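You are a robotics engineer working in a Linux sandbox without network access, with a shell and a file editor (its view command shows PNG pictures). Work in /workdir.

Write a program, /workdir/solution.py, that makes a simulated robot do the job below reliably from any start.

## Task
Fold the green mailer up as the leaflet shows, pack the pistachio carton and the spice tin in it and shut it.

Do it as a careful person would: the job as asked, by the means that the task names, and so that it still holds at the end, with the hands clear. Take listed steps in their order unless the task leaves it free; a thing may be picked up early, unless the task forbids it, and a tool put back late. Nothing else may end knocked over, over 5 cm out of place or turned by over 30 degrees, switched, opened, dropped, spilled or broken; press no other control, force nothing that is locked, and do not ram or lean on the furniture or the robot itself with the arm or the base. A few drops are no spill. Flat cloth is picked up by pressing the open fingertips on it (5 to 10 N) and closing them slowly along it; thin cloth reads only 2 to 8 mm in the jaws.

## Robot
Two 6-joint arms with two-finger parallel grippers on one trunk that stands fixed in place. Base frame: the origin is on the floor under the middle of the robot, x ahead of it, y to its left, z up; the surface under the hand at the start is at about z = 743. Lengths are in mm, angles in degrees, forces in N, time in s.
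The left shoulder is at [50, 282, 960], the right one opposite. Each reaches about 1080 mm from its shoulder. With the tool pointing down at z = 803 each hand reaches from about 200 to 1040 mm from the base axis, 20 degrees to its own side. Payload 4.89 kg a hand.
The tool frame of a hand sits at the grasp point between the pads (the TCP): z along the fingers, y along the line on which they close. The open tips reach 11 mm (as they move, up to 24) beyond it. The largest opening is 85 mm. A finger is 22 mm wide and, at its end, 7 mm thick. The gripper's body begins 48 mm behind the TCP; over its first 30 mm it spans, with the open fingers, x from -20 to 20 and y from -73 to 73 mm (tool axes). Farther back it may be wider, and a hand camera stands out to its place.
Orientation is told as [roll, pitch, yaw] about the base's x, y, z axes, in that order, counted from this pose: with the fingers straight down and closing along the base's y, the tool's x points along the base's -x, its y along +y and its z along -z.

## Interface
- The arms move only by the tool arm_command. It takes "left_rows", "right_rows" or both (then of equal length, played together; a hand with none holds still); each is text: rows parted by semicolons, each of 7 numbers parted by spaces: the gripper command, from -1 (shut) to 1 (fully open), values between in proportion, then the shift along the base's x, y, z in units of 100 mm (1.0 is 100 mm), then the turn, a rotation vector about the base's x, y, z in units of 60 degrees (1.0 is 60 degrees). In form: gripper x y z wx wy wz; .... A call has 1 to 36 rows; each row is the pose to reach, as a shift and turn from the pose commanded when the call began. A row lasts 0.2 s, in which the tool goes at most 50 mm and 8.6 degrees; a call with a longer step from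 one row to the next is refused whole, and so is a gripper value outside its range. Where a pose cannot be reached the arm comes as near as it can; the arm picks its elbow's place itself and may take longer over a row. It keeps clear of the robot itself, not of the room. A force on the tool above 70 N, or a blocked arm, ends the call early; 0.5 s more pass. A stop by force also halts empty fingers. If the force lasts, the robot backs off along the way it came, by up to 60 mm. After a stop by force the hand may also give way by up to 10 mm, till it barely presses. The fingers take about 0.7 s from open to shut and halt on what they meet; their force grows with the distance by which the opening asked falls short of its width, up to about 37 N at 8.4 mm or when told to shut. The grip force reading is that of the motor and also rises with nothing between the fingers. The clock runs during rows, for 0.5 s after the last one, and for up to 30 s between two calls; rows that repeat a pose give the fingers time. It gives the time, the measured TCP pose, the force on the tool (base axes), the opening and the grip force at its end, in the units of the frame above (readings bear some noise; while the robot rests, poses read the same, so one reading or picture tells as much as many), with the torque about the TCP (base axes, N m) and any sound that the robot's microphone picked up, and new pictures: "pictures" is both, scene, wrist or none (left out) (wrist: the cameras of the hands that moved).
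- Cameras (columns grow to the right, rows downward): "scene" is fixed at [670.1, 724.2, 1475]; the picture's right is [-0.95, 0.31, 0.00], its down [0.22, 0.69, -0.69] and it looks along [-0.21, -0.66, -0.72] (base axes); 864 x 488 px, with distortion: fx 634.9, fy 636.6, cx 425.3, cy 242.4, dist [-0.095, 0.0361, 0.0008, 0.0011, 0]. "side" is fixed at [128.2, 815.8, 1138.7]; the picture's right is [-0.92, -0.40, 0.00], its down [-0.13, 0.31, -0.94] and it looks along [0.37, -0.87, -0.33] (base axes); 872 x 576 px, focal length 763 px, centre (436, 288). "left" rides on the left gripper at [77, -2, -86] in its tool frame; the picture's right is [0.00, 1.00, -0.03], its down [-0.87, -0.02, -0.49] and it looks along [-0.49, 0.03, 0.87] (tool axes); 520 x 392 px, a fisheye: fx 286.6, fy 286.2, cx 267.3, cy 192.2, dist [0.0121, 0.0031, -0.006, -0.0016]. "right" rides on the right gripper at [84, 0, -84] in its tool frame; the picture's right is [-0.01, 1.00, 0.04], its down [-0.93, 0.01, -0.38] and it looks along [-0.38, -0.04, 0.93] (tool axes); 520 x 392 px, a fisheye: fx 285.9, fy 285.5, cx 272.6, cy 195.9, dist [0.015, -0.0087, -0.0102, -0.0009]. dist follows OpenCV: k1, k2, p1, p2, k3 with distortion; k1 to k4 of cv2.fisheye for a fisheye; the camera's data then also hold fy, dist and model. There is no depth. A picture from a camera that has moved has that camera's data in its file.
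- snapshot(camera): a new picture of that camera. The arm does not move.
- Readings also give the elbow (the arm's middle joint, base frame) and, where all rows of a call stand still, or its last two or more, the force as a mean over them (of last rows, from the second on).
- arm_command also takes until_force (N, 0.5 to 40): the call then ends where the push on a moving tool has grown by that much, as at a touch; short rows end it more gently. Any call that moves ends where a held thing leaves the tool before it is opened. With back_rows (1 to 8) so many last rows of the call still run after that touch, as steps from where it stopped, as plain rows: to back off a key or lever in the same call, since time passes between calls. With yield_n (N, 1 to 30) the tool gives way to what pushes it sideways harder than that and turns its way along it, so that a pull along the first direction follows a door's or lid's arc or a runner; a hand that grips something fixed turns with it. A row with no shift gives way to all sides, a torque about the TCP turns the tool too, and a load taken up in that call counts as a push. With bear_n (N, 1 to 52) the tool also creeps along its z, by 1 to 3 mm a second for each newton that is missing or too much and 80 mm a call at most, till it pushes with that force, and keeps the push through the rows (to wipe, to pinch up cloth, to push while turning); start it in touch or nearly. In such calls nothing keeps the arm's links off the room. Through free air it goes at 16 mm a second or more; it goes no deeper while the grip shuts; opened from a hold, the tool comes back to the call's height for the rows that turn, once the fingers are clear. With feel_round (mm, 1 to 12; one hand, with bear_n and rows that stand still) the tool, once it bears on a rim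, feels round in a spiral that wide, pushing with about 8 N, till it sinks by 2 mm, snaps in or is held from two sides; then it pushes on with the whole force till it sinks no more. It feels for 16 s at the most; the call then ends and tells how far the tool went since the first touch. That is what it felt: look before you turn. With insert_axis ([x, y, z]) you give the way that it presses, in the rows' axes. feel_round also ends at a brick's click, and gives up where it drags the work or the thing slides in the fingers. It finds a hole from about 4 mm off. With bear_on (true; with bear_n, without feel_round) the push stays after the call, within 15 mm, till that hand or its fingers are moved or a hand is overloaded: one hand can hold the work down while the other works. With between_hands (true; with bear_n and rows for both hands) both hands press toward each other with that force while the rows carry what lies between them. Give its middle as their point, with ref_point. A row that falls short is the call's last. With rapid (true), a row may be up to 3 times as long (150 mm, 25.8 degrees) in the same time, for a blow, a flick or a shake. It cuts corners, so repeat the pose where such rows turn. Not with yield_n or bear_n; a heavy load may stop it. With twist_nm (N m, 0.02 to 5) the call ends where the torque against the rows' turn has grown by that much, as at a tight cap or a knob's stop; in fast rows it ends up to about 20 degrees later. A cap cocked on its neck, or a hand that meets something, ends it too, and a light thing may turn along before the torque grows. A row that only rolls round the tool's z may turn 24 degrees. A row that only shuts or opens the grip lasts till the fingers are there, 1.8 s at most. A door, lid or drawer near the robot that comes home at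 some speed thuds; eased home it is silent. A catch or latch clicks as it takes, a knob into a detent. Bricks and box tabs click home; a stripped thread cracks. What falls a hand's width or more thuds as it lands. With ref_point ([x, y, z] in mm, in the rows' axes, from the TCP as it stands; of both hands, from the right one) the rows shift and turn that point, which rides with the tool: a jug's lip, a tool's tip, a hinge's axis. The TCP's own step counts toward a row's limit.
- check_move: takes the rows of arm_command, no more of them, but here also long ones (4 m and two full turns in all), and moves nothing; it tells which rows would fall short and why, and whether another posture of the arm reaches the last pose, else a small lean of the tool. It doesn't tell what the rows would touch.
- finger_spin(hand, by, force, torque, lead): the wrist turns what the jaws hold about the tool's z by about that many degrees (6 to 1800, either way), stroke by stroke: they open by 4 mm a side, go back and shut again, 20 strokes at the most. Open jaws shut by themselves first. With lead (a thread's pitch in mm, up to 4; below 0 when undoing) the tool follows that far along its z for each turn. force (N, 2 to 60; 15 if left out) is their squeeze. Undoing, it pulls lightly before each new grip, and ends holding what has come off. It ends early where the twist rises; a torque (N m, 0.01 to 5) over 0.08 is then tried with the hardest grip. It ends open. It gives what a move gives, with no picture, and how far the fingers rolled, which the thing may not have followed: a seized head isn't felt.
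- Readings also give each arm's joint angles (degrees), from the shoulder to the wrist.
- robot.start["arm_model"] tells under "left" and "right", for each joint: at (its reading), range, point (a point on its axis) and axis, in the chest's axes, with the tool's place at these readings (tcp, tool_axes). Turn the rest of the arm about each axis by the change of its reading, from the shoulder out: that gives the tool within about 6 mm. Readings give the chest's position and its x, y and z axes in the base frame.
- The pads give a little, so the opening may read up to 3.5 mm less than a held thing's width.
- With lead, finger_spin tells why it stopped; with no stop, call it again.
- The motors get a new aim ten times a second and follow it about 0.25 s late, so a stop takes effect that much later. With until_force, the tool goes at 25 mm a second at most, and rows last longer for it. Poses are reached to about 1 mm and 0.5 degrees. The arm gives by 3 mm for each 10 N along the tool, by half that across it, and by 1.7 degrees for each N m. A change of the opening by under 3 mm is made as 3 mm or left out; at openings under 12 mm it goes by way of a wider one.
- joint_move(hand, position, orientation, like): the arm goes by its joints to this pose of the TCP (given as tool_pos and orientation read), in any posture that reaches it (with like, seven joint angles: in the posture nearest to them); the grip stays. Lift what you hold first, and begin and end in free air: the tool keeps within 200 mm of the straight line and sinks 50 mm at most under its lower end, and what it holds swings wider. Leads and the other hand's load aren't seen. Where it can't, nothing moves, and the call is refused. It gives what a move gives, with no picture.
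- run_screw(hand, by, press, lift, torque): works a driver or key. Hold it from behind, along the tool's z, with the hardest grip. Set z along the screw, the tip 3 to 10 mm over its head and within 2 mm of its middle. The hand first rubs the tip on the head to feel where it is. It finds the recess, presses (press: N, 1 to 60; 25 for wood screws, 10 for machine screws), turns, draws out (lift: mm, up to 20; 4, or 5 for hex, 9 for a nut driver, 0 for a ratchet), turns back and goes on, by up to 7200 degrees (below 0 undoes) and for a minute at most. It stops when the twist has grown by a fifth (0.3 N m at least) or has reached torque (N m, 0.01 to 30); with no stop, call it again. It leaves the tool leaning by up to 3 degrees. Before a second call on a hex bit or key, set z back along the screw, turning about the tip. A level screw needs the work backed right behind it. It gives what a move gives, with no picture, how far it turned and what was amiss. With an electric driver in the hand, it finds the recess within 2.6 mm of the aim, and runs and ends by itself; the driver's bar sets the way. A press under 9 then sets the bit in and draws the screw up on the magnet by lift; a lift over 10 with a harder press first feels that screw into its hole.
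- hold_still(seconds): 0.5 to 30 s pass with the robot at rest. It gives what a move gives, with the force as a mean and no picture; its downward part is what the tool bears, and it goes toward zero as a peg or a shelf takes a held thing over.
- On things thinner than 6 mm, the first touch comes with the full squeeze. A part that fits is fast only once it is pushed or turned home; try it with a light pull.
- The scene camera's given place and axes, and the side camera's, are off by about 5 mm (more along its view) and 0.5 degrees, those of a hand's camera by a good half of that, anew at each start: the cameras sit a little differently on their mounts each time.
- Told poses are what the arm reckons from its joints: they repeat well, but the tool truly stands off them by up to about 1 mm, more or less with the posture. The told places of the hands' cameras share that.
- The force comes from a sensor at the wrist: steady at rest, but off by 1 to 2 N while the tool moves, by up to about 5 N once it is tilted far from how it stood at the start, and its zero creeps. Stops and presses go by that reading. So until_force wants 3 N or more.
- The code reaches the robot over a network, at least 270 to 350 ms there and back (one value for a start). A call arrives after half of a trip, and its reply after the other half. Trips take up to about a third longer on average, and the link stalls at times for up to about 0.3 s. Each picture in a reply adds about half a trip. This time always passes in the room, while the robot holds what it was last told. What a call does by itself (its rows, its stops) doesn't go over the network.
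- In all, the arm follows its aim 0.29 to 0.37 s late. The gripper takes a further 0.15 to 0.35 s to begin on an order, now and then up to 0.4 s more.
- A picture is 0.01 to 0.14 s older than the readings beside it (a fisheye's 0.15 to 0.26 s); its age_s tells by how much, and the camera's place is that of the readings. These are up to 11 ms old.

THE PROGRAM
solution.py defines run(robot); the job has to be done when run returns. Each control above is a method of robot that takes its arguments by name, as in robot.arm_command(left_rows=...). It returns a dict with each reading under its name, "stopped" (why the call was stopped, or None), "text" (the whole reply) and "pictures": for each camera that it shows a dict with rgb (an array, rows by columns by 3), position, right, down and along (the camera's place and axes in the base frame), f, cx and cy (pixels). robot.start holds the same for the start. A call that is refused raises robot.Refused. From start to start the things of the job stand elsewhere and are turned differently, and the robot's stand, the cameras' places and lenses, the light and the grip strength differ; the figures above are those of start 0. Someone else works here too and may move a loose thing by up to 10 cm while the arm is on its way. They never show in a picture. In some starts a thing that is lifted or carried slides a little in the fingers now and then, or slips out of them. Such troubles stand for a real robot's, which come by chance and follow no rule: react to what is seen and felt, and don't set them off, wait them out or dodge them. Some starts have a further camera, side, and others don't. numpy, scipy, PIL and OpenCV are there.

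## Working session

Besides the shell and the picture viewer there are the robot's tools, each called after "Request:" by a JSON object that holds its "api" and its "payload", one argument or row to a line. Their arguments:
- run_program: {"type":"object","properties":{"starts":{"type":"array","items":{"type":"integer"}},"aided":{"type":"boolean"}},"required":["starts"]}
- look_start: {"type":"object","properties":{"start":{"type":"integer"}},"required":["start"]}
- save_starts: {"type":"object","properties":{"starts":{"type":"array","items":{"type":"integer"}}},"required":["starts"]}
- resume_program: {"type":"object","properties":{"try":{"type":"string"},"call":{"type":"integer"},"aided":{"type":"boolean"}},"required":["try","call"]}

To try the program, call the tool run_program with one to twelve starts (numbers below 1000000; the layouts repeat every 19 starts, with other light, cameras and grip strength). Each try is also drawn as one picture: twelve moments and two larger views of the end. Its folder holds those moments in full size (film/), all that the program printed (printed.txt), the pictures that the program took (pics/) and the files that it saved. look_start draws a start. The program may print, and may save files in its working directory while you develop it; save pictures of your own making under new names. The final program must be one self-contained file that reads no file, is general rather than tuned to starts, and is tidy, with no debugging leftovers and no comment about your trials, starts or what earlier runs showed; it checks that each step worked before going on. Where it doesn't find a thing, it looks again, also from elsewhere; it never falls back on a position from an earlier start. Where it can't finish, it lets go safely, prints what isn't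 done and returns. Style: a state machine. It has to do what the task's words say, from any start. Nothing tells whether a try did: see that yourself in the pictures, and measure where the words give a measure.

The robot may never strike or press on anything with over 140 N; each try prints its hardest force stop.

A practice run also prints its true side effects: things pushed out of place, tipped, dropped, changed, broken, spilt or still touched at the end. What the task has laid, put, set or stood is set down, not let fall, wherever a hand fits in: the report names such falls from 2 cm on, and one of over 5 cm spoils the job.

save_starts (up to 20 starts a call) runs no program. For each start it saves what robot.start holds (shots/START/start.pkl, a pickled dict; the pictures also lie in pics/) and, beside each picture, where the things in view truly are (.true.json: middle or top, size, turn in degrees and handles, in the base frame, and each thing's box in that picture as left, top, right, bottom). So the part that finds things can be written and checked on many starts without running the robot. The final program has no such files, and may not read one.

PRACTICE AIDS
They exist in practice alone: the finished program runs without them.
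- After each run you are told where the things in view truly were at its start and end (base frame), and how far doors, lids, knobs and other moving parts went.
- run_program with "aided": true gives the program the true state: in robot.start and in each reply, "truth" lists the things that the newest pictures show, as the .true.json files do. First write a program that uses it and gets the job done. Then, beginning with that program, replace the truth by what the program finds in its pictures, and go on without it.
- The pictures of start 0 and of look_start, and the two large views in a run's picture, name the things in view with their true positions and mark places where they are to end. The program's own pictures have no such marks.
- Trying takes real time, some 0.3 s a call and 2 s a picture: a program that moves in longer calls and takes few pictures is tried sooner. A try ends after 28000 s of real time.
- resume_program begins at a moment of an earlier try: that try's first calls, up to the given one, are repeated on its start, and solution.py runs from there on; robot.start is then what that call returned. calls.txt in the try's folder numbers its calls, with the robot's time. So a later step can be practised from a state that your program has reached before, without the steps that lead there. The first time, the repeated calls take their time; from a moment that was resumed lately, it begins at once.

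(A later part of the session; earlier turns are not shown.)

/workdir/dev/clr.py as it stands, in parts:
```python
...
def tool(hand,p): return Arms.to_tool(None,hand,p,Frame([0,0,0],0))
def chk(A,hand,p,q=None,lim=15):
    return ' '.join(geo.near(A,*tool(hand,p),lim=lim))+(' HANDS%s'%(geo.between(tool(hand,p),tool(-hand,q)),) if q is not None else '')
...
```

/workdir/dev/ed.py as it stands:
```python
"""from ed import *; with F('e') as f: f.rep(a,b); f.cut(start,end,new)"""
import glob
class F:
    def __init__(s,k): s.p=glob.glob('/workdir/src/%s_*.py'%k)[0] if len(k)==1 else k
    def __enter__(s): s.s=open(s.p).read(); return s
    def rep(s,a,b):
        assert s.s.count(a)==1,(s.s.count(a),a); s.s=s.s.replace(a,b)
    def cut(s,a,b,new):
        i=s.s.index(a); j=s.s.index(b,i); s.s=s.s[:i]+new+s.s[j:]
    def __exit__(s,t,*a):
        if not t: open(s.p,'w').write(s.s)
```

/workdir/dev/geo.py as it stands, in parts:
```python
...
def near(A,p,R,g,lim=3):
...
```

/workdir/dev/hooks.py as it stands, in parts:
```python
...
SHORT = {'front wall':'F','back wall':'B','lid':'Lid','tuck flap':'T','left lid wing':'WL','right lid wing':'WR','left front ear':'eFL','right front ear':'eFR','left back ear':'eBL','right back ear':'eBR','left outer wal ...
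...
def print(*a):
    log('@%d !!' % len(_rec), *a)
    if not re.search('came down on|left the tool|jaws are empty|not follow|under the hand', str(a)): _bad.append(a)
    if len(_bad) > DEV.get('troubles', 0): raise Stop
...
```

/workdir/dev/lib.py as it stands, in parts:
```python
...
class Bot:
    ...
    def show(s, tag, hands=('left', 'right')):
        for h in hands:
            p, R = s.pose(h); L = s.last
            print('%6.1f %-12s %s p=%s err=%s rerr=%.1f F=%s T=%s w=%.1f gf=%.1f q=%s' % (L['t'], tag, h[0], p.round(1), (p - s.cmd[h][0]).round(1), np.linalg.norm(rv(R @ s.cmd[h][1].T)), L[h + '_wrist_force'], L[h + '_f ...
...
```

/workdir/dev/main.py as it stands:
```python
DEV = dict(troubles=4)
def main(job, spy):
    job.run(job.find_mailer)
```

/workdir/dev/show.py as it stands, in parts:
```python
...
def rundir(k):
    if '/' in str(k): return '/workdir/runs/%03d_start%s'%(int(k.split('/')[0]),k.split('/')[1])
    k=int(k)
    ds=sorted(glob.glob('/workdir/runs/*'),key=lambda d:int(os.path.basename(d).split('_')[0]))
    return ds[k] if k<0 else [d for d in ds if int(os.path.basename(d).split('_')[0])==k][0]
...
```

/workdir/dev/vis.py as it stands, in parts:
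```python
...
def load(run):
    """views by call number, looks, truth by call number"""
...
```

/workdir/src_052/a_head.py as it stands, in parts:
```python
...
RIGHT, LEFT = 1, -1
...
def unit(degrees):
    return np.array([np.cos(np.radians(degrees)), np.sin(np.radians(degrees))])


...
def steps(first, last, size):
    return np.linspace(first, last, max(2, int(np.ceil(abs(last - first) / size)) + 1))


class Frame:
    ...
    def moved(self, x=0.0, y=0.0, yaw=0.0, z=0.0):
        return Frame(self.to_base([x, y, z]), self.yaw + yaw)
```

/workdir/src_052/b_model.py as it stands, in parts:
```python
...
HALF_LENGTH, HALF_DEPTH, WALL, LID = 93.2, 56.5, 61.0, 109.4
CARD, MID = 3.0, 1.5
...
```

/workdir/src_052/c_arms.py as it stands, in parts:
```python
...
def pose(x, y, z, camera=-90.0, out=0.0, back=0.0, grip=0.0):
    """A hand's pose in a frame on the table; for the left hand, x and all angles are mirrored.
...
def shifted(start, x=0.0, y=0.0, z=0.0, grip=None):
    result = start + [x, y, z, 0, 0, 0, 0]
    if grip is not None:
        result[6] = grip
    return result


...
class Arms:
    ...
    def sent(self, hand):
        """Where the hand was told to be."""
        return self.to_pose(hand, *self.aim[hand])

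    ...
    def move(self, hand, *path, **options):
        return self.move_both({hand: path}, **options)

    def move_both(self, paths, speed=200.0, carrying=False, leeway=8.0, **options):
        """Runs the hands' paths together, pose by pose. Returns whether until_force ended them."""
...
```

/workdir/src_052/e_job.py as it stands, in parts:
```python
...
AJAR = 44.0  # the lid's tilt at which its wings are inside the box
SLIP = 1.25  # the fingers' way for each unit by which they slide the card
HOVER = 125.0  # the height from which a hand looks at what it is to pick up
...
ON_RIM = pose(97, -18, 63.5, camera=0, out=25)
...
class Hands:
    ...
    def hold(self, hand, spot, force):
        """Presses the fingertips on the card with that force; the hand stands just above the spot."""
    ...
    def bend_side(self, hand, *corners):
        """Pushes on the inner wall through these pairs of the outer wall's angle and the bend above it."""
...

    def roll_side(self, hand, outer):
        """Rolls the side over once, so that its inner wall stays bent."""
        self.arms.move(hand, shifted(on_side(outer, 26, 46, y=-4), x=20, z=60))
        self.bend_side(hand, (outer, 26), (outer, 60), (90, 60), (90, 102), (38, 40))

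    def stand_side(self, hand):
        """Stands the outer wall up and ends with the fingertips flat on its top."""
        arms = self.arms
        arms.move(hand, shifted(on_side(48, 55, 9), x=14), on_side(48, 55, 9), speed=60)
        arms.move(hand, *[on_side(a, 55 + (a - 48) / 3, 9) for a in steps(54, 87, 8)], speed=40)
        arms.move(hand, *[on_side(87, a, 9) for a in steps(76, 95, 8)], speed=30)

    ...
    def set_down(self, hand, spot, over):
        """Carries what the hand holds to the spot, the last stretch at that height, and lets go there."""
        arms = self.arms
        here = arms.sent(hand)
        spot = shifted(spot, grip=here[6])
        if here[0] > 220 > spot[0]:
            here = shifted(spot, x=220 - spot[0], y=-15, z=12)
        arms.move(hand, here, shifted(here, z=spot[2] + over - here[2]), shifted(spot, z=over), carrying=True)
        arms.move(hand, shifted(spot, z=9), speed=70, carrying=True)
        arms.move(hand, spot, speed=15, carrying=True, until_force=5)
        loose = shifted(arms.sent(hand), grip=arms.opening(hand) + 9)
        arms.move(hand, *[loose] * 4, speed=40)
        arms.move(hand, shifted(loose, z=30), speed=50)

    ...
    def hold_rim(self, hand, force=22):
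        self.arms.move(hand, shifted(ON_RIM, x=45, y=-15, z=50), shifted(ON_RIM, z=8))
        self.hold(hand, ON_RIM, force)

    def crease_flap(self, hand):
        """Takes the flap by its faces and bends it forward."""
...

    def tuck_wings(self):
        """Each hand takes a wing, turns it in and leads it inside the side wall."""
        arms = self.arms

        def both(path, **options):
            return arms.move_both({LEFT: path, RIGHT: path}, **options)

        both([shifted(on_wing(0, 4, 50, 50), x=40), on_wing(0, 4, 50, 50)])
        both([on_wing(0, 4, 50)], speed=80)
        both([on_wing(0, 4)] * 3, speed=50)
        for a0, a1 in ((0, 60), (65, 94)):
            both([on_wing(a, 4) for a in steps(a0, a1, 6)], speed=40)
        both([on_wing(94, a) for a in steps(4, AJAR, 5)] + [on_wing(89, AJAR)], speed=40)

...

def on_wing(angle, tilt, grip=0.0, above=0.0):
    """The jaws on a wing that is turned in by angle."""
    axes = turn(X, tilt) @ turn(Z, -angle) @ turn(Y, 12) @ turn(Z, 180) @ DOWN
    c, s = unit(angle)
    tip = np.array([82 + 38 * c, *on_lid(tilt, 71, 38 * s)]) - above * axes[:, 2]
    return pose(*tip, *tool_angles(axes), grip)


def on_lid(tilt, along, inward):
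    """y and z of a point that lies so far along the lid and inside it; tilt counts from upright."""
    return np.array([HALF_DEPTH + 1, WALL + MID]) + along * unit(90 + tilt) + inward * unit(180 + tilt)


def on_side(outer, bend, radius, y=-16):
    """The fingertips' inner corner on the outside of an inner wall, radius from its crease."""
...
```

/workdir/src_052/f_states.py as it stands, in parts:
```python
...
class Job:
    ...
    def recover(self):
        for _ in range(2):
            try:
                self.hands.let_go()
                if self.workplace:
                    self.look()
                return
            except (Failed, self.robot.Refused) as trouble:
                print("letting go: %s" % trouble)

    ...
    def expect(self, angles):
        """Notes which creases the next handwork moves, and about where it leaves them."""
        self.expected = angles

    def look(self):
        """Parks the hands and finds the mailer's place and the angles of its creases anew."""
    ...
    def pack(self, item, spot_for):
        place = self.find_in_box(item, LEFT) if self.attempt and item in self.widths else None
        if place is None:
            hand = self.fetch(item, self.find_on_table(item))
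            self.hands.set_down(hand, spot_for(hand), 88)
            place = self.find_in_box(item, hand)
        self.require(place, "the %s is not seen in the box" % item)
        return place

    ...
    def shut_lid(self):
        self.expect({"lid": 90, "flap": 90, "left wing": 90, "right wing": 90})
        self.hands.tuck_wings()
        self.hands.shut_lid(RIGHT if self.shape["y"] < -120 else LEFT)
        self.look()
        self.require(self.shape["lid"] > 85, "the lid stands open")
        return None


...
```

```bash
cd /workdir && cat > dev/lidlog.py <<'EOF'
import sys,pickle; sys.path.insert(0,'/workdir/dev'); import geo,show,numpy as np
for k in sys.argv[1:]:
    rec=pickle.load(open(show.rundir(k)+'/rec.pkl','rb')); A={}; line=k; M=np.zeros(3); c=0
    for r in rec:
        T=r['truth']; rep=r['rep']; o,yaw=r['frame']; R=geo.rot(geo.Z,yaw)
        for n,kk in show.SHORT.items():
            if n in T: A[kk]=T[n]['now']
        if 'green mailer' in T: M=R.T@(np.array(T['green mailer']['centre'])-o)
        if r['tag'].startswith('both<tuck_wings'): line+=' %.0f'%M[1]
        if r['tag'].startswith('shut_lid'):
            c+=1
            if c>11: break
            n='left' if r['hands'][0]<0 else 'right'; F=R.T@rep[n+'_wrist_force']; a=np.radians(A['B']+A['Lid']); b=a+np.radians(A['T'])
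            y=56.5+61*np.cos(np.radians(A['B']))+109.4*np.cos(a)+56*np.cos(b); z=62.5+109.4*np.sin(a)+56*np.sin(b)
            if c==2: line+=' %s M%.0f T%.0f'%(n[0].upper(),M[1],A['T'])
            if 7<=c<=10: line+=' [M%.0f L%.0f T%.0f tip%.0f,%.0f F%.0f,%.0f]'%(M[1],A['Lid'],A['T'],y,z,F[1],F[2])
    print(line)
EOF
python3 dev/lidlog.py 52/{8,0,1,4,12,24,37} 49/{2,9,16,17,18} 48/{3,6,7,10,11}
```

```text
52/8 -0 -0 -0 1 1 1 L M5 T36 [M8 L54 T97 tip-61,75 F-3,3] [M8 L59 T101 tip-58,63 F-3,3] [M8 L61 T101 tip-58,59 F1,8] [M8 L61 T97 tip-61,61 F6,18]
52/0 1 1 -0 2 2 2 L M3 T37 [M5 L52 T103 tip-55,78 F-3,3] [M5 L57 T108 tip-52,66 F-3,3] [M5 L62 T108 tip-51,57 F-2,2] [M5 L66 T103 tip-55,49 F2,3]
52/1 -0 -0 -0 2 2 3 L M4 T38 [M8 L53 T99 tip-59,77 F-1,3] [M8 L58 T105 tip-54,65 F-1,3] [M8 L63 T104 tip-54,55 F-0,3] [M8 L66 T103 tip-55,49 F5,3]
52/4 0 0 0 1 1 1 L M4 T37 [M6 L52 T102 tip-56,78 F-3,4] [M6 L57 T106 tip-53,67 F-2,3] [M6 L62 T106 tip-53,57 F-2,2] [M6 L65 T104 tip-55,51 F1,4]
52/12 0 0 -1 1 1 2 R M0 T34 [M1 L51 T111 tip-47,76 F-4,3] [M1 L56 T117 tip-42,67 F-4,2] [M1 L60 T116 tip-44,58 F-4,3] [M1 L66 T109 tip-49,48 F-2,2]
52/24 0 0 0 2 2 2 L M3 T36 [M5 L52 T106 tip-52,76 F-2,6] [M5 L57 T109 tip-51,65 F-2,5] [M5 L62 T109 tip-50,57 F-1,6] [M5 L65 T103 tip-55,51 F4,6]
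52/37 1 1 -0 1 1 2 L M3 T36 [M5 L51 T103 tip-55,78 F-1,3] [M5 L57 T120 tip-40,65 F3,3] [M5 L61 T110 tip-49,58 F1,3] [M5 L66 T104 tip-54,49 F3,4]
49/2 0 0 -1 1 1 1 L M2 T37 [M3 L51 T107 tip-51,77 F-3,4] [M3 L55 T113 tip-46,68 F-2,3] [M3 L61 T113 tip-47,58 F-2,3] [M3 L66 T104 tip-55,50 F1,4]
49/9 1 1 0 1 2 3 L M2 T35 [M4 L51 T106 tip-53,77 F-0,5] [M4 L54 T112 tip-47,69 F0,3] [M4 L60 T112 tip-48,59 F-1,4] [M4 L65 T104 tip-55,51 F2,4]
49/16 0 0 0 2 2 3 R M3 T36 [M5 L51 T104 tip-54,78 F-4,2] [M5 L57 T108 tip-51,66 F-5,2] [M5 L62 T108 tip-51,57 F-3,2] [M5 L66 T104 tip-55,50 F-0,3]
49/17 -0 -0 -0 2 2 2 R M2 T36 [M3 L52 T106 tip-53,76 F-3,4] [M4 L57 T112 tip-48,66 F-3,3] [M4 L62 T111 tip-48,57 F-2,3] [M4 L66 T104 tip-54,49 F-0,2]
49/18 0 0 0 1 2 2 R M2 T36 [M4 L51 T106 tip-53,77 F-3,3] [M4 L55 T113 tip-47,68 F-3,3] [M4 L61 T111 tip-48,58 F-1,3] [M4 L66 T104 tip-55,50 F1,3]
48/3 -0 -0 1 2 2 2 L M4 T36 [M5 L52 T103 tip-55,76 F-4,4] [M5 L57 T108 tip-51,65 F-4,4] [M5 L62 T108 tip-51,56 F-3,3] [M5 L66 T103 tip-55,50 F1,4]
48/6 0 0 -1 1 2 2 L M2 T37 [M4 L52 T107 tip-51,76 F-3,4] [M4 L56 T114 tip-45,67 F-1,4] [M4 L61 T114 tip-45,57 F-0,5] [M4 L66 T104 tip-55,49 F-0,4]
48/7 0 0 0 2 2 3 R M3 T37 [M6 L54 T102 tip-57,74 F-4,5] [M6 L58 T108 tip-52,63 F-3,4] [M6 L63 T107 tip-52,55 F-3,6] [M6 L67 T103 tip-55,48 F1,6]
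48/10 -0 -0 -0 2 2 2 L M2 T37 [M4 L51 T106 tip-52,77 F-4,4] [M4 L56 T110 tip-49,66 F-4,4] [M4 L61 T110 tip-49,58 F-4,4] [M4 L65 T104 tip-55,51 F0,4]
48/11 0 0 0 0 1 2 L M3 T36 [M5 L51 T104 tip-54,79 F-2,4] [M5 L56 T110 tip-49,68 F-2,3] [M5 L61 T109 tip-50,58 F-3,4] [M5 L65 T104 tip-55,51 F2,6]
```

```bash
cd /workdir && grep -E "raise|tuck" runs/052_start33/log.txt | head -5 | cut -c1-170; grep "shut lid\|crease flap" runs/052_start8/log.txt | head -4 | cut -c1-200; cat dev/clr.py | cut -c1-240; grep -A8 "@298" runs/052_start1/log.txt | cut -c1-150
```

```text
@243 raise left side m0.95 err -0.3 0.7 -0.0 y-0.3 B=62? eFL=62(74!) eBL=67(71!) oL=35 iL=28 eFR=83(74!)
@265 raise right side m0.95 err 0.1 0.4 -0.0 y-0.3 B=61? eFL=62(74!) eBL=67(71!) eFR=83(74!) oR=36 iR=25(30!)
@300 tuck left side m0.92 err 0.2 0.8 -0.0 y-0.1 B=85? eFR=83(73!) oR=23
@317 !! tuck right side: the side wall does not stand
@323 tuck right side m0.95 err 0.2 0.9 -0.0 y-0.1 B=89? eFR=83(74!) eBR=71(77!) oR=18? tR=-12(1!) iR=43(29!)
@413 crease flap m0.98 err -0.6 0.1 0.0 y-0.1 Lid=1 T=32
@447 shut lid m0.99 err -0.8 -1.4 0.0 y0.2 Lid=69? T=45 WL=90 WR=90
@447 !! shut lid: the lid stands open
@453 shut lid m0.99 err -0.4 -1.8 0.0 y0.0 Lid=69 T=46 WL=90 WR=90
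"""from clr import *; chk(A, hand, pose[, other pose])"""
import sys,glob; sys.path.insert(0,'/workdir/dev'); import geo
exec(''.join(open(p).read() for p in sorted(glob.glob('/workdir/src/[a-y]_*.py'))))
def tool(hand,p): return Arms.to_tool(None,hand,p,Frame([0,0,0],0))
def chk(A,hand,p,q=None,lim=15):
    return ' '.join(geo.near(A,*tool(hand,p),lim=lim))+(' HANDS%s'%(geo.between(tool(hand,p),tool(-hand,q)),) if q is not None else '')
EARS=dict(eFL=72,eFR=72,eBL=72,eBR=72)
@298 !! pack tin: stopped in row 16 (right hand): the held thing left the tool; the commanded pose is now the measured one
@305 pack tin m0.97 err 1.3 -0.3 -0.2 y-0.2 iL=90(87!)
  spice 0.92 at [13. 18.] err [-0. -0.] -0
@312 pack tin m0.96 err 0.9 -0.4 -0.2 y-0.2 iL=90(87!)
  spice 0.88 at [53. 20.] err [-3. -0.] -0
@322 push tin aside m0.96 err 0.6 -0.4 -0.2 y-0.4 iL=90(87!)
  pista 0.31 at [-354.  -29.] err [28. 18.] -15
  pista 0.86 at [-340.  -59.] err [ 0. -1.] -1
  pista 0.71 at [-341.  -56.] err [3. 1.] -1
```

```bash
cd /workdir && grep -n "def near" -A14 dev/geo.py | cut -c1-200; cat > /tmp/s.py <<'EOF'
import sys; sys.path.insert(0,'/workdir/dev')
from clr import *
A=dict(F=89,B=89,eFL=90,eFR=90,eBL=90,eBR=90,oL=90,oR=90,tL=92,tR=92,iL=87,iR=87,Lid=0,T=0)
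def c(p):
    r=[(float(s.split(':')[1]),s) for s in geo.near(A,*tool(1,p),lim=25) if 'floor' not in s and 'table' not in s]; return min(r)[1] if r else '-'
for y in (-26,0,16,26):
    print(y,[c(pose(x,y,8.5,back=-np.interp(y,[-26,16],[0,18]),out=o,grip=70)) for x,o in ((0,0),(12,0),(22,0),(30,-6),(40,-8))])
print([c(pose(x,y,6.5,grip=68)) for x in (17,25) for y in (-30,-17,-5)])
print([c(pose(12,y,z,back=b,grip=56)) for y,z,b in ((16,96,-18),(16,76,-18),(16,50,-18),(-10,76,-18),(-15,50,-10),(-15,50,0),(-15,76,0))])
EOF
python3 /tmp/s.py
```

```text
73:def near(A,p,R,g,lim=3):
74-    T=frames(A); out=[]; parts=place(gripper(g),p,R)
75-    for n in T:
76-        P=SAMP[n]@T[n][0].T+T[n][1]
77-        d=[(sdf(q,P).min()-1.5,q[0]) for q in parts]
78-        out+=['%s/%s:%.0f'%(k,n,v) for v,k in sorted(d)[:1] if v<lim]
79-    d=min((min(f[:,2].min() for f in faces(q)),q[0]) for q in parts)
80-    if d[0]<lim: out.append('%s/table:%.0f'%(d[1],d[0]))
81-    return out
82-def between(a,b):
83-    A=place(gripper(a[2]),a[0],a[1]); B=place(gripper(b[2]),b[0],b[1]); S=[(q[0],surf(q)) for q in A]
84-    P=np.vstack([s for _,s in S]); N=sum([[n]*len(s) for n,s in S],[])
85-    r=[]
86-    for q in B:
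87-        d=sdf(q,P); i=d.argmin(); r.append((round(d[i]),N[i],q[0]))
-26 ['knuck-/F:10', 'coupl-/iR:6', 'coupl-/iR:-4', 'foll-/iR:-4', 'foll-/iR:-6']
0 ['coupl+/iL:18', 'coupl-/iR:6', 'coupl-/iR:-4', 'foll-/iR:-5', 'foll-/iR:-7']
16 ['conn/Lid:17', 'coupl-/iR:6', 'coupl-/iR:-4', 'coupl-/iR:-6', 'foll-/iR:-7']
26 ['conn/Lid:7', 'coupl-/iR:6', 'coupl-/iR:-4', 'coupl-/iR:-6', 'foll-/iR:-7']
['coupl-/iR:2', 'coupl-/iR:2', 'coupl-/iR:2', 'coupl-/iR:-6', 'coupl-/iR:-6', 'coupl-/iR:-6']
['conn/T:20', 'conn/T:19', 'conn/Lid:19', '-', '-', 'conn/Lid:17', 'conn/Lid:17']
```

```bash
cd /workdir && python3 - <<'EOF'
import sys; sys.path.insert(0,'dev')
from ed import *
with F('e') as f:
    f.cut('''    def roll_side(self, hand, outer):''', '''    def stand_side''', '''    def roll_side(self, hand, outer):
        """Rolls the side over once, so that its inner wall stays bent."""
        below = np.clip(outer - 12, 6, 33)
        self.arms.move(hand, shifted(on_side(below, 26, 46, y=-4), x=14, z=70))
        self.bend_side(hand, (below, 26), (np.clip(outer, 28, 45), 60), (90, 60), (90, 102), (38, 40))

''')
    f.cut('''        if here[0] > 220 > spot[0]:''', '''        arms.move(hand, shifted(spot, z=9), speed=70''', '''        if here[0] > 205 > spot[0]:
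            here = shifted(spot, x=205 - spot[0], y=-15, z=12)
        path = [shifted(spot, z=height) for height in (over, 44, 26) if height <= over]
        arms.move(hand, here, shifted(here, z=path[0][2] - here[2]), *path, speed=245, carrying=True)
''')
    f.rep('''        self.hold(hand, ON_RIM, force)
''','''        self.hold(hand, ON_RIM, force)
        self.arms.move(hand, shifted(self.arms.sent(hand), y=-2), speed=30)
''')
    f.cut('''    def tuck_wings(self):''', '''def on_wing(''', '''    def tuck_wings(self, hand, angle, tilt):
        """Each hand takes a wing, turns it in and leads it inside the side wall; then this one takes the lid."""
        arms = self.arms

        def both(path, **options):
            return arms.move_both({LEFT: path, RIGHT: path}, **options)

        grip = np.interp(angle, [0, 45], [50, 34])
        both([shifted(on_wing(angle, tilt, grip, 50), x=40), on_wing(angle, tilt, grip, 50)])
        both([on_wing(angle, tilt, grip)], speed=80)
        both([on_wing(angle, tilt)] * 3, speed=50)
        both([on_wing(*angles) for angles in np.linspace((angle, tilt), (60, 4), 11)], speed=40)
        both([on_wing(a, 4) for a in steps(65, 94, 6)], speed=40)
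        both([on_wing(94, a) for a in steps(4, AJAR, 5)] + [on_wing(89, AJAR)], speed=40)
        self.leave_wing(hand)
        self.straddle_lid(hand)
        self.leave_wing(-hand)
        arms.move(-hand, pose(170, -30, 120, camera=0, out=25))
        self.hold_rim(-hand)
        arms.frame = arms.frame.moved(y=LID_PUSH)

    def leave_wing(self, hand):
        self.arms.move(hand, *[on_wing(89, AJAR, 16)] * 3, speed=40)
        clear = on_wing(89, AJAR, 16, 38)
        self.arms.move(hand, clear, clear + [90, 0, 5, 0, 0, 16, 0], speed=80, leeway=25)

    def reopen_lid(self, hand):
        """Lifts a lid whose flap has missed the box until it is ajar, and takes it anew."""
        path = [pose(62, *(on_lid(tilt, LID + 19, 18) - [0, 24]), out=57) for tilt in steps(88, AJAR - 3, 6)]
        self.hold_rim(-hand)
        self.arms.move(hand, shifted(path[0], x=70, y=-15, z=80), shifted(path[0], x=55, y=-10))
        self.arms.move(hand, *path, shifted(path[-1], x=65, z=5), speed=50)
        self.straddle_lid(hand)

    def straddle_lid(self, hand):
        start = shifted(astride(AJAR, 38), y=2)
        self.arms.move(hand, shifted(start, x=150, z=70), shifted(start, z=45))
        self.arms.move(hand, start, speed=50)

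    def shut_lid(self, hand):
        """Bends the flap between the fingertips, leads it in and presses the lid down."""
        def on_top(tilt, lean, depth=0.0):
            y, z = on_lid(tilt, LID - 32, -MID) - 30 * unit(lean)
            return pose(20, y, z - depth, camera=0, back=-lean, grip=60)

        for tilt, angle in ((45, 55), (46, 72), (48, 94), (50, 116), (56, 122), (62, 120), (68, 110)):
            self.arms.move(hand, astride(tilt, angle), speed=30)
        for tilt, lean, depth in ((70, 25, 0), (78, 12, 0), (84, 5, 0), (90, 0, 0), (90, -3, 4), (90, -3, 8)):
            self.arms.move(hand, on_top(tilt, lean, depth), speed=30)
        self.arms.move(hand, on_top(90, 0, -50), speed=50)


def astride(tilt, angle):
    """One fingertip on the outside of the lid, the other on that of the flap, which is bent by angle."""
    c, s = unit(angle)
    rear = on_lid(tilt, LID - 32, -MID)
    span = rear - on_lid(tilt, LID + 34 * c + MID * s, 34 * s - MID * c)
    grip, lean = np.linalg.norm(span), np.degrees(np.arctan2(span[1], span[0]))
    return pose(20, *(rear - grip / 2 * unit(lean)), camera=0, back=-lean, grip=grip)


''')
    f.rep('''SLIP = 1.25''','''LID_PUSH = 4.0  # how far the springy lid pushes the light box back while the hands change over
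SLIP = 1.25''')
with F('f') as f:
    f.rep("spot_for(hand), 88)", "spot_for(hand), 80)")
    f.cut('''        self.expect({"lid": 90, "flap": 90''', '''        self.look()''', '''        hand = RIGHT if self.shape["y"] < -120 else LEFT
        tilt, wings = self.shape["lid"], (self.shape["left wing"] + self.shape["right wing"]) / 2
        self.expect({"lid": 90, "flap": 90, "left wing": 90, "right wing": 90})
        if tilt > AJAR - 6:
            self.hands.reopen_lid(hand)
        else:
            self.hands.tuck_wings(hand, np.clip(wings, 0, 55), max(tilt, 4))
        self.hands.shut_lid(hand)
''')
EOF
cat > /tmp/s.py <<'EOF'
import sys; sys.path.insert(0,'/workdir/dev')
from clr import *
A=dict(F=89,B=89,eFL=90,eFR=90,eBL=90,eBR=90,oL=90,oR=90,tL=92,tR=92,iL=87,iR=87,Lid=19,T=40,WL=48,WR=48)
for ab in (50,25,0): print(chk(A,1,on_wing(48,19,34,ab),on_wing(48,19,34,ab)))
for t in (88,80,70,62,52,41):
    A.update(Lid=min(t,80),T=45,WL=89,WR=89); print(t,chk(A,1,pose(62, *(on_lid(t, LID + 19, 18) - [0, 24]), out=57),ON_RIM))
EOF
python3 /tmp/s.py; python3 dev/res.py 52/8 453 'job.shut_lid()' 0 && ./mk
```

```text
 HANDS(137, 'coupl+', 'coupl-')
 HANDS(130, 'coupl+', 'coupl-')
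pad-/WR:14 HANDS(123, 'coupl+', 'coupl-')
88 knuck+/F:-3 coupl+/Lid:8 coupl+/T:5 knuck+/eFR:-3 knuck+/WR:11 knuck+/oR:-5 knuck+/tR:-1 knuck+/iR:-0 HANDS(154, 'pad+', 'pad-')
80 pad+/F:2 foll+/Lid:8 plate+/T:-4 pad-/eFR:2 knuck+/WR:10 pad-/oR:2 knuck-/tR:2 pad+/iR:6 HANDS(151, 'pad+', 'pad-')
70 pad-/F:-1 knuck+/Lid:7 plate+/T:-3 plate-/eFR:7 knuck+/WR:11 plate-/oR:6 plate-/tR:7 plate-/iR:7 HANDS(149, 'pad+', 'pad-')
62 plate-/F:12 knuck+/Lid:7 plate+/T:-3 knuck+/WR:12 HANDS(150, 'pad+', 'pad-')
52 knuck+/Lid:9 plate+/T:-2 pad-/WR:12 HANDS(152, 'pad+', 'pad-')
41 knuck+/Lid:11 plate+/T:-2 plate-/WR:9 HANDS(156, 'pad+', 'knuck-')
resume /workdir/runs/052_start8 call 453
```

```bash
cd /workdir && cat src/f_states.py
```

```text
# ---------------------------------------------------------------------------------------------
# The job, as a state machine
# ---------------------------------------------------------------------------------------------

FROM_EDGE, FARTHEST_FROM_EDGE = 152.0, 285.0
FROM_SHOULDER, FROM_ROBOT = 460.0, 600.0
SURE, LIKELY = 0.66, 0.53  # how well the look of the carton or the tin matches
TRIES = 4


class Job:
    """Each state does one step, looks at the result and returns the next state."""

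    def __init__(self, robot):
        self.robot = robot
        self.arms = Arms(robot)
        self.hands = Hands(self.arms)
        self.eyes = Eyes()
        self.shape = self.eyes.shape
        self.views = []
        self.expected = {}
        self.table = self.workplace = None
        self.widths = {}
        self.tin = None
        self.tries = {}
        self.attempt = 0

    def run(self, state):
        while state:
            name = state.__name__.replace("_", " ")
            self.attempt = self.tries[name] = self.tries.get(name, -1) + 1
            if self.attempt == TRIES:
                print("Not done: '%s' and the steps after it." % name)
                return
            try:
                state = state()
            except (Failed, self.robot.Refused) as trouble:
                print("%s: %s" % (name, trouble))
                self.recover()
        print("The mailer is folded, packed and shut.")

    def recover(self):
        for _ in range(2):
            try:
                self.hands.let_go()
                if self.workplace:
                    self.look()
                return
            except (Failed, self.robot.Refused) as trouble:
                print("letting go: %s" % trouble)

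    # Looking -----------------------------------------------------------------------------------

    def view(self, hand=None):
        camera = NAME.get(hand, "scene")
        picture = self.robot.snapshot(camera=camera)["pictures"][camera]
        return View(camera, picture, self.arms.tool(hand) if hand else None)

    def expect(self, angles):
        """Notes which creases the next handwork moves, and about where it leaves them."""
        self.expected = angles

    def look(self):
        """Parks the hands and finds the mailer's place and the angles of its creases anew."""
        eyes, shape = self.eyes, self.shape
        before = shape | self.expected
        for reach, where in ((16, PARK), (130, PARK + [0, -20, 60, -20, -4, -4, 0])):
            self.hands.park(where)
            self.views = [self.view(hand) for hand in NAME]
            shape.update(before)
            match = eyes.follow(self.views, self.expected, reach)
            if match > 0.8:
                self.arms.frame = frame_of(shape)
                return
        shape.update(before)
        raise Failed("the mailer is not seen as expected")

    def require(self, condition, trouble):
        if not condition:
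            raise Failed(trouble)

    def find_on_table(self, item):
        """Looks for the carton or the tin in the last views, then from farther out."""
        area = (self.table, (-560, 520), (20, 400))
        best = self.eyes.find_item(self.views, item, *area) if self.attempt < 2 else (0.0, None)
        for where in (pose(290, 20, 230, back=-5, grip=85), pose(220, 40, 280, camera=-165, grip=85)):
            if best[0] < SURE:
                self.hands.park(where)
                sighting = self.eyes.find_item([self.view(hand) for hand in NAME], item, *area)
                best = sighting if sighting[0] > best[0] else best
                self.hands.park()
        self.require(best[0] > LIKELY, "the %s is not in sight" % item)
        return best[1]

    def fetch(self, item, place):
        """Picks the carton or the tin up, after a last look from close above it. Returns the hand."""
        arms, hands = self.arms, self.hands
        hand = RIGHT if arms.frame.from_base(place.origin)[0] > 0 else LEFT
        for x, y, needed in ((0, 0, SURE), (40, 0, SURE), (10, -45, SURE), (0, 0, LIKELY)):
            arms.move(hand, shifted(hands.on_item(hand, item, place), x, y, HOVER, grip=85), leeway=50)
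            arms.settle(hand)
            match, seen = self.eyes.find_item([self.view(hand)], item, place, (-190, 190), (-190, 190))
            if match > needed and np.linalg.norm(seen.origin - place.origin) < 25:
                self.widths[item] = hands.pick_up(hand, hands.on_item(hand, item, seen))
                return hand
            place = seen if match > LIKELY else place
        raise Failed("the %s is not under the hand" % item)

    # Making ready ------------------------------------------------------------------------------

    def find_mailer(self):
        arms, eyes = self.arms, self.eyes
        middle = np.mean([self.robot.start[name + "_tool_pos"][1] for name in NAME.values()])
        arms.frame = Frame([540 + 30 * self.attempt, middle, NOMINAL_TABLE], -90)
        self.hands.park(pose(200, -20, 300 + 30 * self.attempt, back=-12, grip=85))
        views = [self.view(LEFT), self.view(RIGHT), self.view()]
        eyes.mounts.clear()
        self.require(eyes.find_blank(views) > 0.5 and eyes.calibrate(views, 8) > 0.7, "the blank is not in sight")
        arms.frame = frame_of(self.shape)
        self.shape["z"] = np.mean([self.hands.feel_height(hand) for hand in NAME])
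        for where in (pose(160, 20, 190, camera=-165, grip=85), pose(130, 10, 170, camera=-5, out=8, grip=85), PARK):
            self.hands.park(where)
            views += [self.view(hand) for hand in NAME]
        self.views = [view for view in views if view.tool]
        match = eyes.calibrate(views, 0.05)
        self.require(match > 0.85, "the views of the blank disagree")
        arms.frame = frame_of(self.shape)
        self.table = eyes.find_table_edge(views)
        self.require(self.table, "the table's front edge is not in sight")
        return self.choose_workplace

    def choose_workplace(self):
        """Picks a place near the front edge, between the carton and the tin and clear of the shoulders."""
        middle = np.mean([self.table.from_base(self.find_on_table(item).origin)[0] for item in (CARTON, TIN)])
        self.workplace = self.table.moved(np.clip(middle + 15, -70, 0), FROM_EDGE)
        for hand, name in NAME.items():
            shoulder = self.robot.start["arm_model"][name]["point"][0][:2]
            while np.linalg.norm(self.workplace.origin[:2] - shoulder) < FROM_SHOULDER:
                self.workplace = self.workplace.moved(x=-10 * hand)
        self.table = self.workplace.moved(y=-FROM_EDGE)
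        return self.square_blank

    def make_room(self):
        """Sets the carton and the tin aside where the mailer or the fingers would run into them."""
        outline = np.vstack([*EDGES.values(), [(-252, 0, 0), (252, 0, 0)]])
        start, end = self.arms.frame, self.workplace
        swept = np.vstack([Frame(origin, yaw).to_base(outline)[:, :2] for yaw in steps(start.yaw, end.yaw, 5)
                           for origin in np.linspace(start.origin, end.origin, 4)])
        for item, radius in ((CARTON, 54), (TIN, 31)):
            place = self.find_on_table(item)
            if np.linalg.norm(swept - place.origin[:2], axis=1).min() < radius + 6:
                hand = self.fetch(item, place)
                aside = self.table.moved(hand * (280 + radius), FROM_EDGE + 25, 90)
                self.hands.set_down(hand, self.hands.on_item(hand, item, aside), 14)
                self.look()

    def bring_to_workplace(self):
        def in_place():
            x, y, _ = self.workplace.from_base(self.arms.frame.origin)
            return abs(x) < 15 and -7 < y < 15 and abs(self.shape["yaw"] - self.workplace.yaw) < 5

        self.expect({})
        self.make_room()
        for _ in range(3):
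            if in_place():
                return
            self.hands.slide(touching([125, 0, CARD], -Z, camera=-30, out=8), self.workplace)
            self.shape.update(x=self.workplace.origin[0], y=self.workplace.origin[1], yaw=self.workplace.yaw)
            self.look()
        self.require(in_place(), "the mailer did not follow the hands")

    def square_blank(self):
        """Lays the blank square to the table's front edge, its lid away from the robot."""
        self.bring_to_workplace()
        return self.crease_walls

    def move_away(self):
        """With its lid off the table, the mailer can go to where the wrists have more room."""
        place = self.table.moved(y=np.clip(FROM_ROBOT - self.table.origin[0], FROM_EDGE, FARTHEST_FROM_EDGE))
        self.workplace = Frame(place.origin, np.clip(place.yaw, -92, -76))
        self.bring_to_workplace()
        return self.fold_ears

    # Folding -----------------------------------------------------------------------------------

    def crease_walls(self):
        self.expect({"back": 18, "floor": 0, "front": self.shape["front"], "lid": 0})
        hand = RIGHT if self.shape["yaw"] > -75 else LEFT
        if self.shape["back"] + self.shape["floor"] < 12:
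            self.hands.crease_back_wall(hand)
        if self.shape["front"] < 10:
            self.expect(self.expected | {"front": 30})
            self.hands.crease_front_wall(hand)
        self.look()
        self.require(self.shape["back"] + self.shape["floor"] >= 12, "the back wall is not creased")
        self.require(self.shape["front"] >= 10, "the front wall is not creased")
        return self.fold_walls

    def fold_walls(self):
        self.expect({"back": 70, "floor": 0, "front": 70, "lid": 0})
        if self.shape["back"] < 35:
            self.hands.hold_floor(RIGHT, camera=0)
            self.hands.fold_back_wall(LEFT, 8, 90, 40)
        self.hands.hold_side_panel(RIGHT, 28)
        self.hands.fold_front_wall(LEFT, 22, 148)
        self.hands.fold_back_wall(LEFT, 22, 143, 65)
        self.look()
        self.require(min(self.shape["back"], self.shape["front"]) > 50, "a wall has sprung back")
        return self.move_away

    def fold_ears(self):
        ears = [name for name in CREASES if name.endswith("ear")]
        self.expect({"back": 75, "front": 75} | dict.fromkeys(ears, 72))
        for hand in NAME:
            self.hands.hold_side_panel(-hand, 28)
            self.hands.fold_ears(hand, 146)
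        self.hands.lift(LEFT)
        self.hands.fold_front_wall(LEFT, 40, 88)
        self.hands.fold_back_wall(LEFT, 45, 95, 65)
        self.look()
        self.require(min(self.shape[name] for name in ears) > 45, "an ear has sprung back")
        return self.raise_left_side

    def raise_side(self, hand):
        outer, top, inner = (NAME[hand] + " " + panel for panel in ("outer", "top", "inner"))
        self.expect({"back": self.shape["back"], outer: 40, inner: 28})
        self.hands.hold_floor(-hand)
        if self.shape[top] + self.shape[inner] > 15 or self.hands.crease_side(hand):
            self.hands.bend_side(hand, (0, 22), (0, 60), (78, 56), (30, 26))
        self.look()
        self.require(self.shape[outer] > 22, "the outer wall did not rise")

    def tuck_side(self, hand, first):
        hands, side = self.hands, NAME[hand]
        outer, top, inner = (side + " " + panel for panel in ("outer", "top", "inner"))
        tabs = 2 if first else 4
        self.expect({name: self.shape[name] for name in ("back", "right outer", outer, top, inner)})
        if self.arms.clicks < tabs:
            hands.hold_floor(-hand, camera=-55 if first else 0)
            creased = self.shape[top] + self.shape[inner] > 72
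            if creased:
                hands.stand_creased_side(hand)
            else:
                if not first:
                    hands.push_ears_in(hand)
                hands.roll_side(hand, np.clip(self.shape[outer], 28, 45))
                hands.stand_side(hand)
            if first:
                hands.square_walls(-hand)
            if not creased:
                hands.crease_rim(hand)
            self.expect(self.expected | {outer: 50, top: 40, inner: 55})
            hands.tuck_inner_wall(hand, first, tabs)
        self.require(self.arms.clicks >= tabs, "the tabs did not click home")
        self.eyes.fix(dict.fromkeys([outer, top, inner, side + " front ear", side + " back ear"], 90))
        self.eyes.fix({"front": 87} if first else {"front": 89, "back": 89})
        self.expect({"back": 86, "right outer": 27} if first else {})
        self.look()

    def raise_left_side(self):
        self.raise_side(LEFT)
        return self.raise_right_side

    def raise_right_side(self):
        self.raise_side(RIGHT)
        return self.tuck_left_side

    def tuck_left_side(self):
        self.tuck_side(LEFT, first=True)
        return self.tuck_right_side

    def tuck_right_side(self):
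        self.tuck_side(RIGHT, first=False)
        return self.pack_tin

    # Packing and shutting ----------------------------------------------------------------------

    def find_in_box(self, item, hand):
        """Looks into the box from above, if need be with both hands. Returns the item's x and y in it, or None."""
        for side in (hand, -hand):
            self.arms.move(side, pose(5, -12, 135, grip=85))
            self.arms.settle(side)
            frame = self.arms.frame
            match, place = self.eyes.find_item([self.view(side)], item, frame, (-62, 62), (-32, 32), ITEM_HEIGHT + CARD)
            self.look()
            if match > SURE:
                return frame.from_base(place.origin)[:2].tolist()
        return None

    def pack(self, item, spot_for):
        place = self.find_in_box(item, LEFT) if self.attempt and item in self.widths else None
        if place is None:
            hand = self.fetch(item, self.find_on_table(item))
            self.hands.set_down(hand, spot_for(hand), 80)
            place = self.find_in_box(item, hand)
        self.require(place, "the %s is not seen in the box" % item)
        return place

    def pack_tin(self):
        self.expect({})
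        self.tin = self.pack(TIN, lambda hand: TIN_SPOT)
        return self.push_tin_aside

    def push_tin_aside(self):
        x, y = self.tin
        hand = RIGHT if x > 0 else LEFT
        far_enough = 13 + self.widths[TIN] / 2
        if abs(x) < far_enough:
            self.hands.push_tin_aside(hand, abs(x), y, self.widths[TIN])
            self.tin = self.find_in_box(TIN, hand) or self.tin
        self.require(abs(self.tin[0]) >= far_enough, "the tin leaves no room for the carton")
        return self.pack_carton

    def pack_carton(self):
        self.pack(CARTON, lambda hand: shifted(CARTON_SPOT, x=-17 * hand * np.sign(self.tin[0])))
        return self.crease_flap

    def crease_flap(self):
        self.expect({"lid": 4, "flap": 30})
        self.hands.hold_rim(RIGHT)
        self.hands.crease_flap(LEFT)
        self.look()
        self.require(self.shape["flap"] > 18, "the flap is not creased")
        return self.shut_lid

    def shut_lid(self):
        hand = RIGHT if self.shape["y"] < -120 else LEFT
        tilt, wings = self.shape["lid"], (self.shape["left wing"] + self.shape["right wing"]) / 2
        self.expect({"lid": 90, "flap": 90, "left wing": 90, "right wing": 90})
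        if tilt > AJAR - 6:
            self.hands.reopen_lid(hand)
        else:
            self.hands.tuck_wings(hand, np.clip(wings, 0, 55), max(tilt, 4))
        self.hands.shut_lid(hand)
        self.look()
        self.require(self.shape["lid"] > 85, "the lid stands open")
        return None


def run(robot):
    job = Job(robot)
    job.run(job.find_mailer)
```

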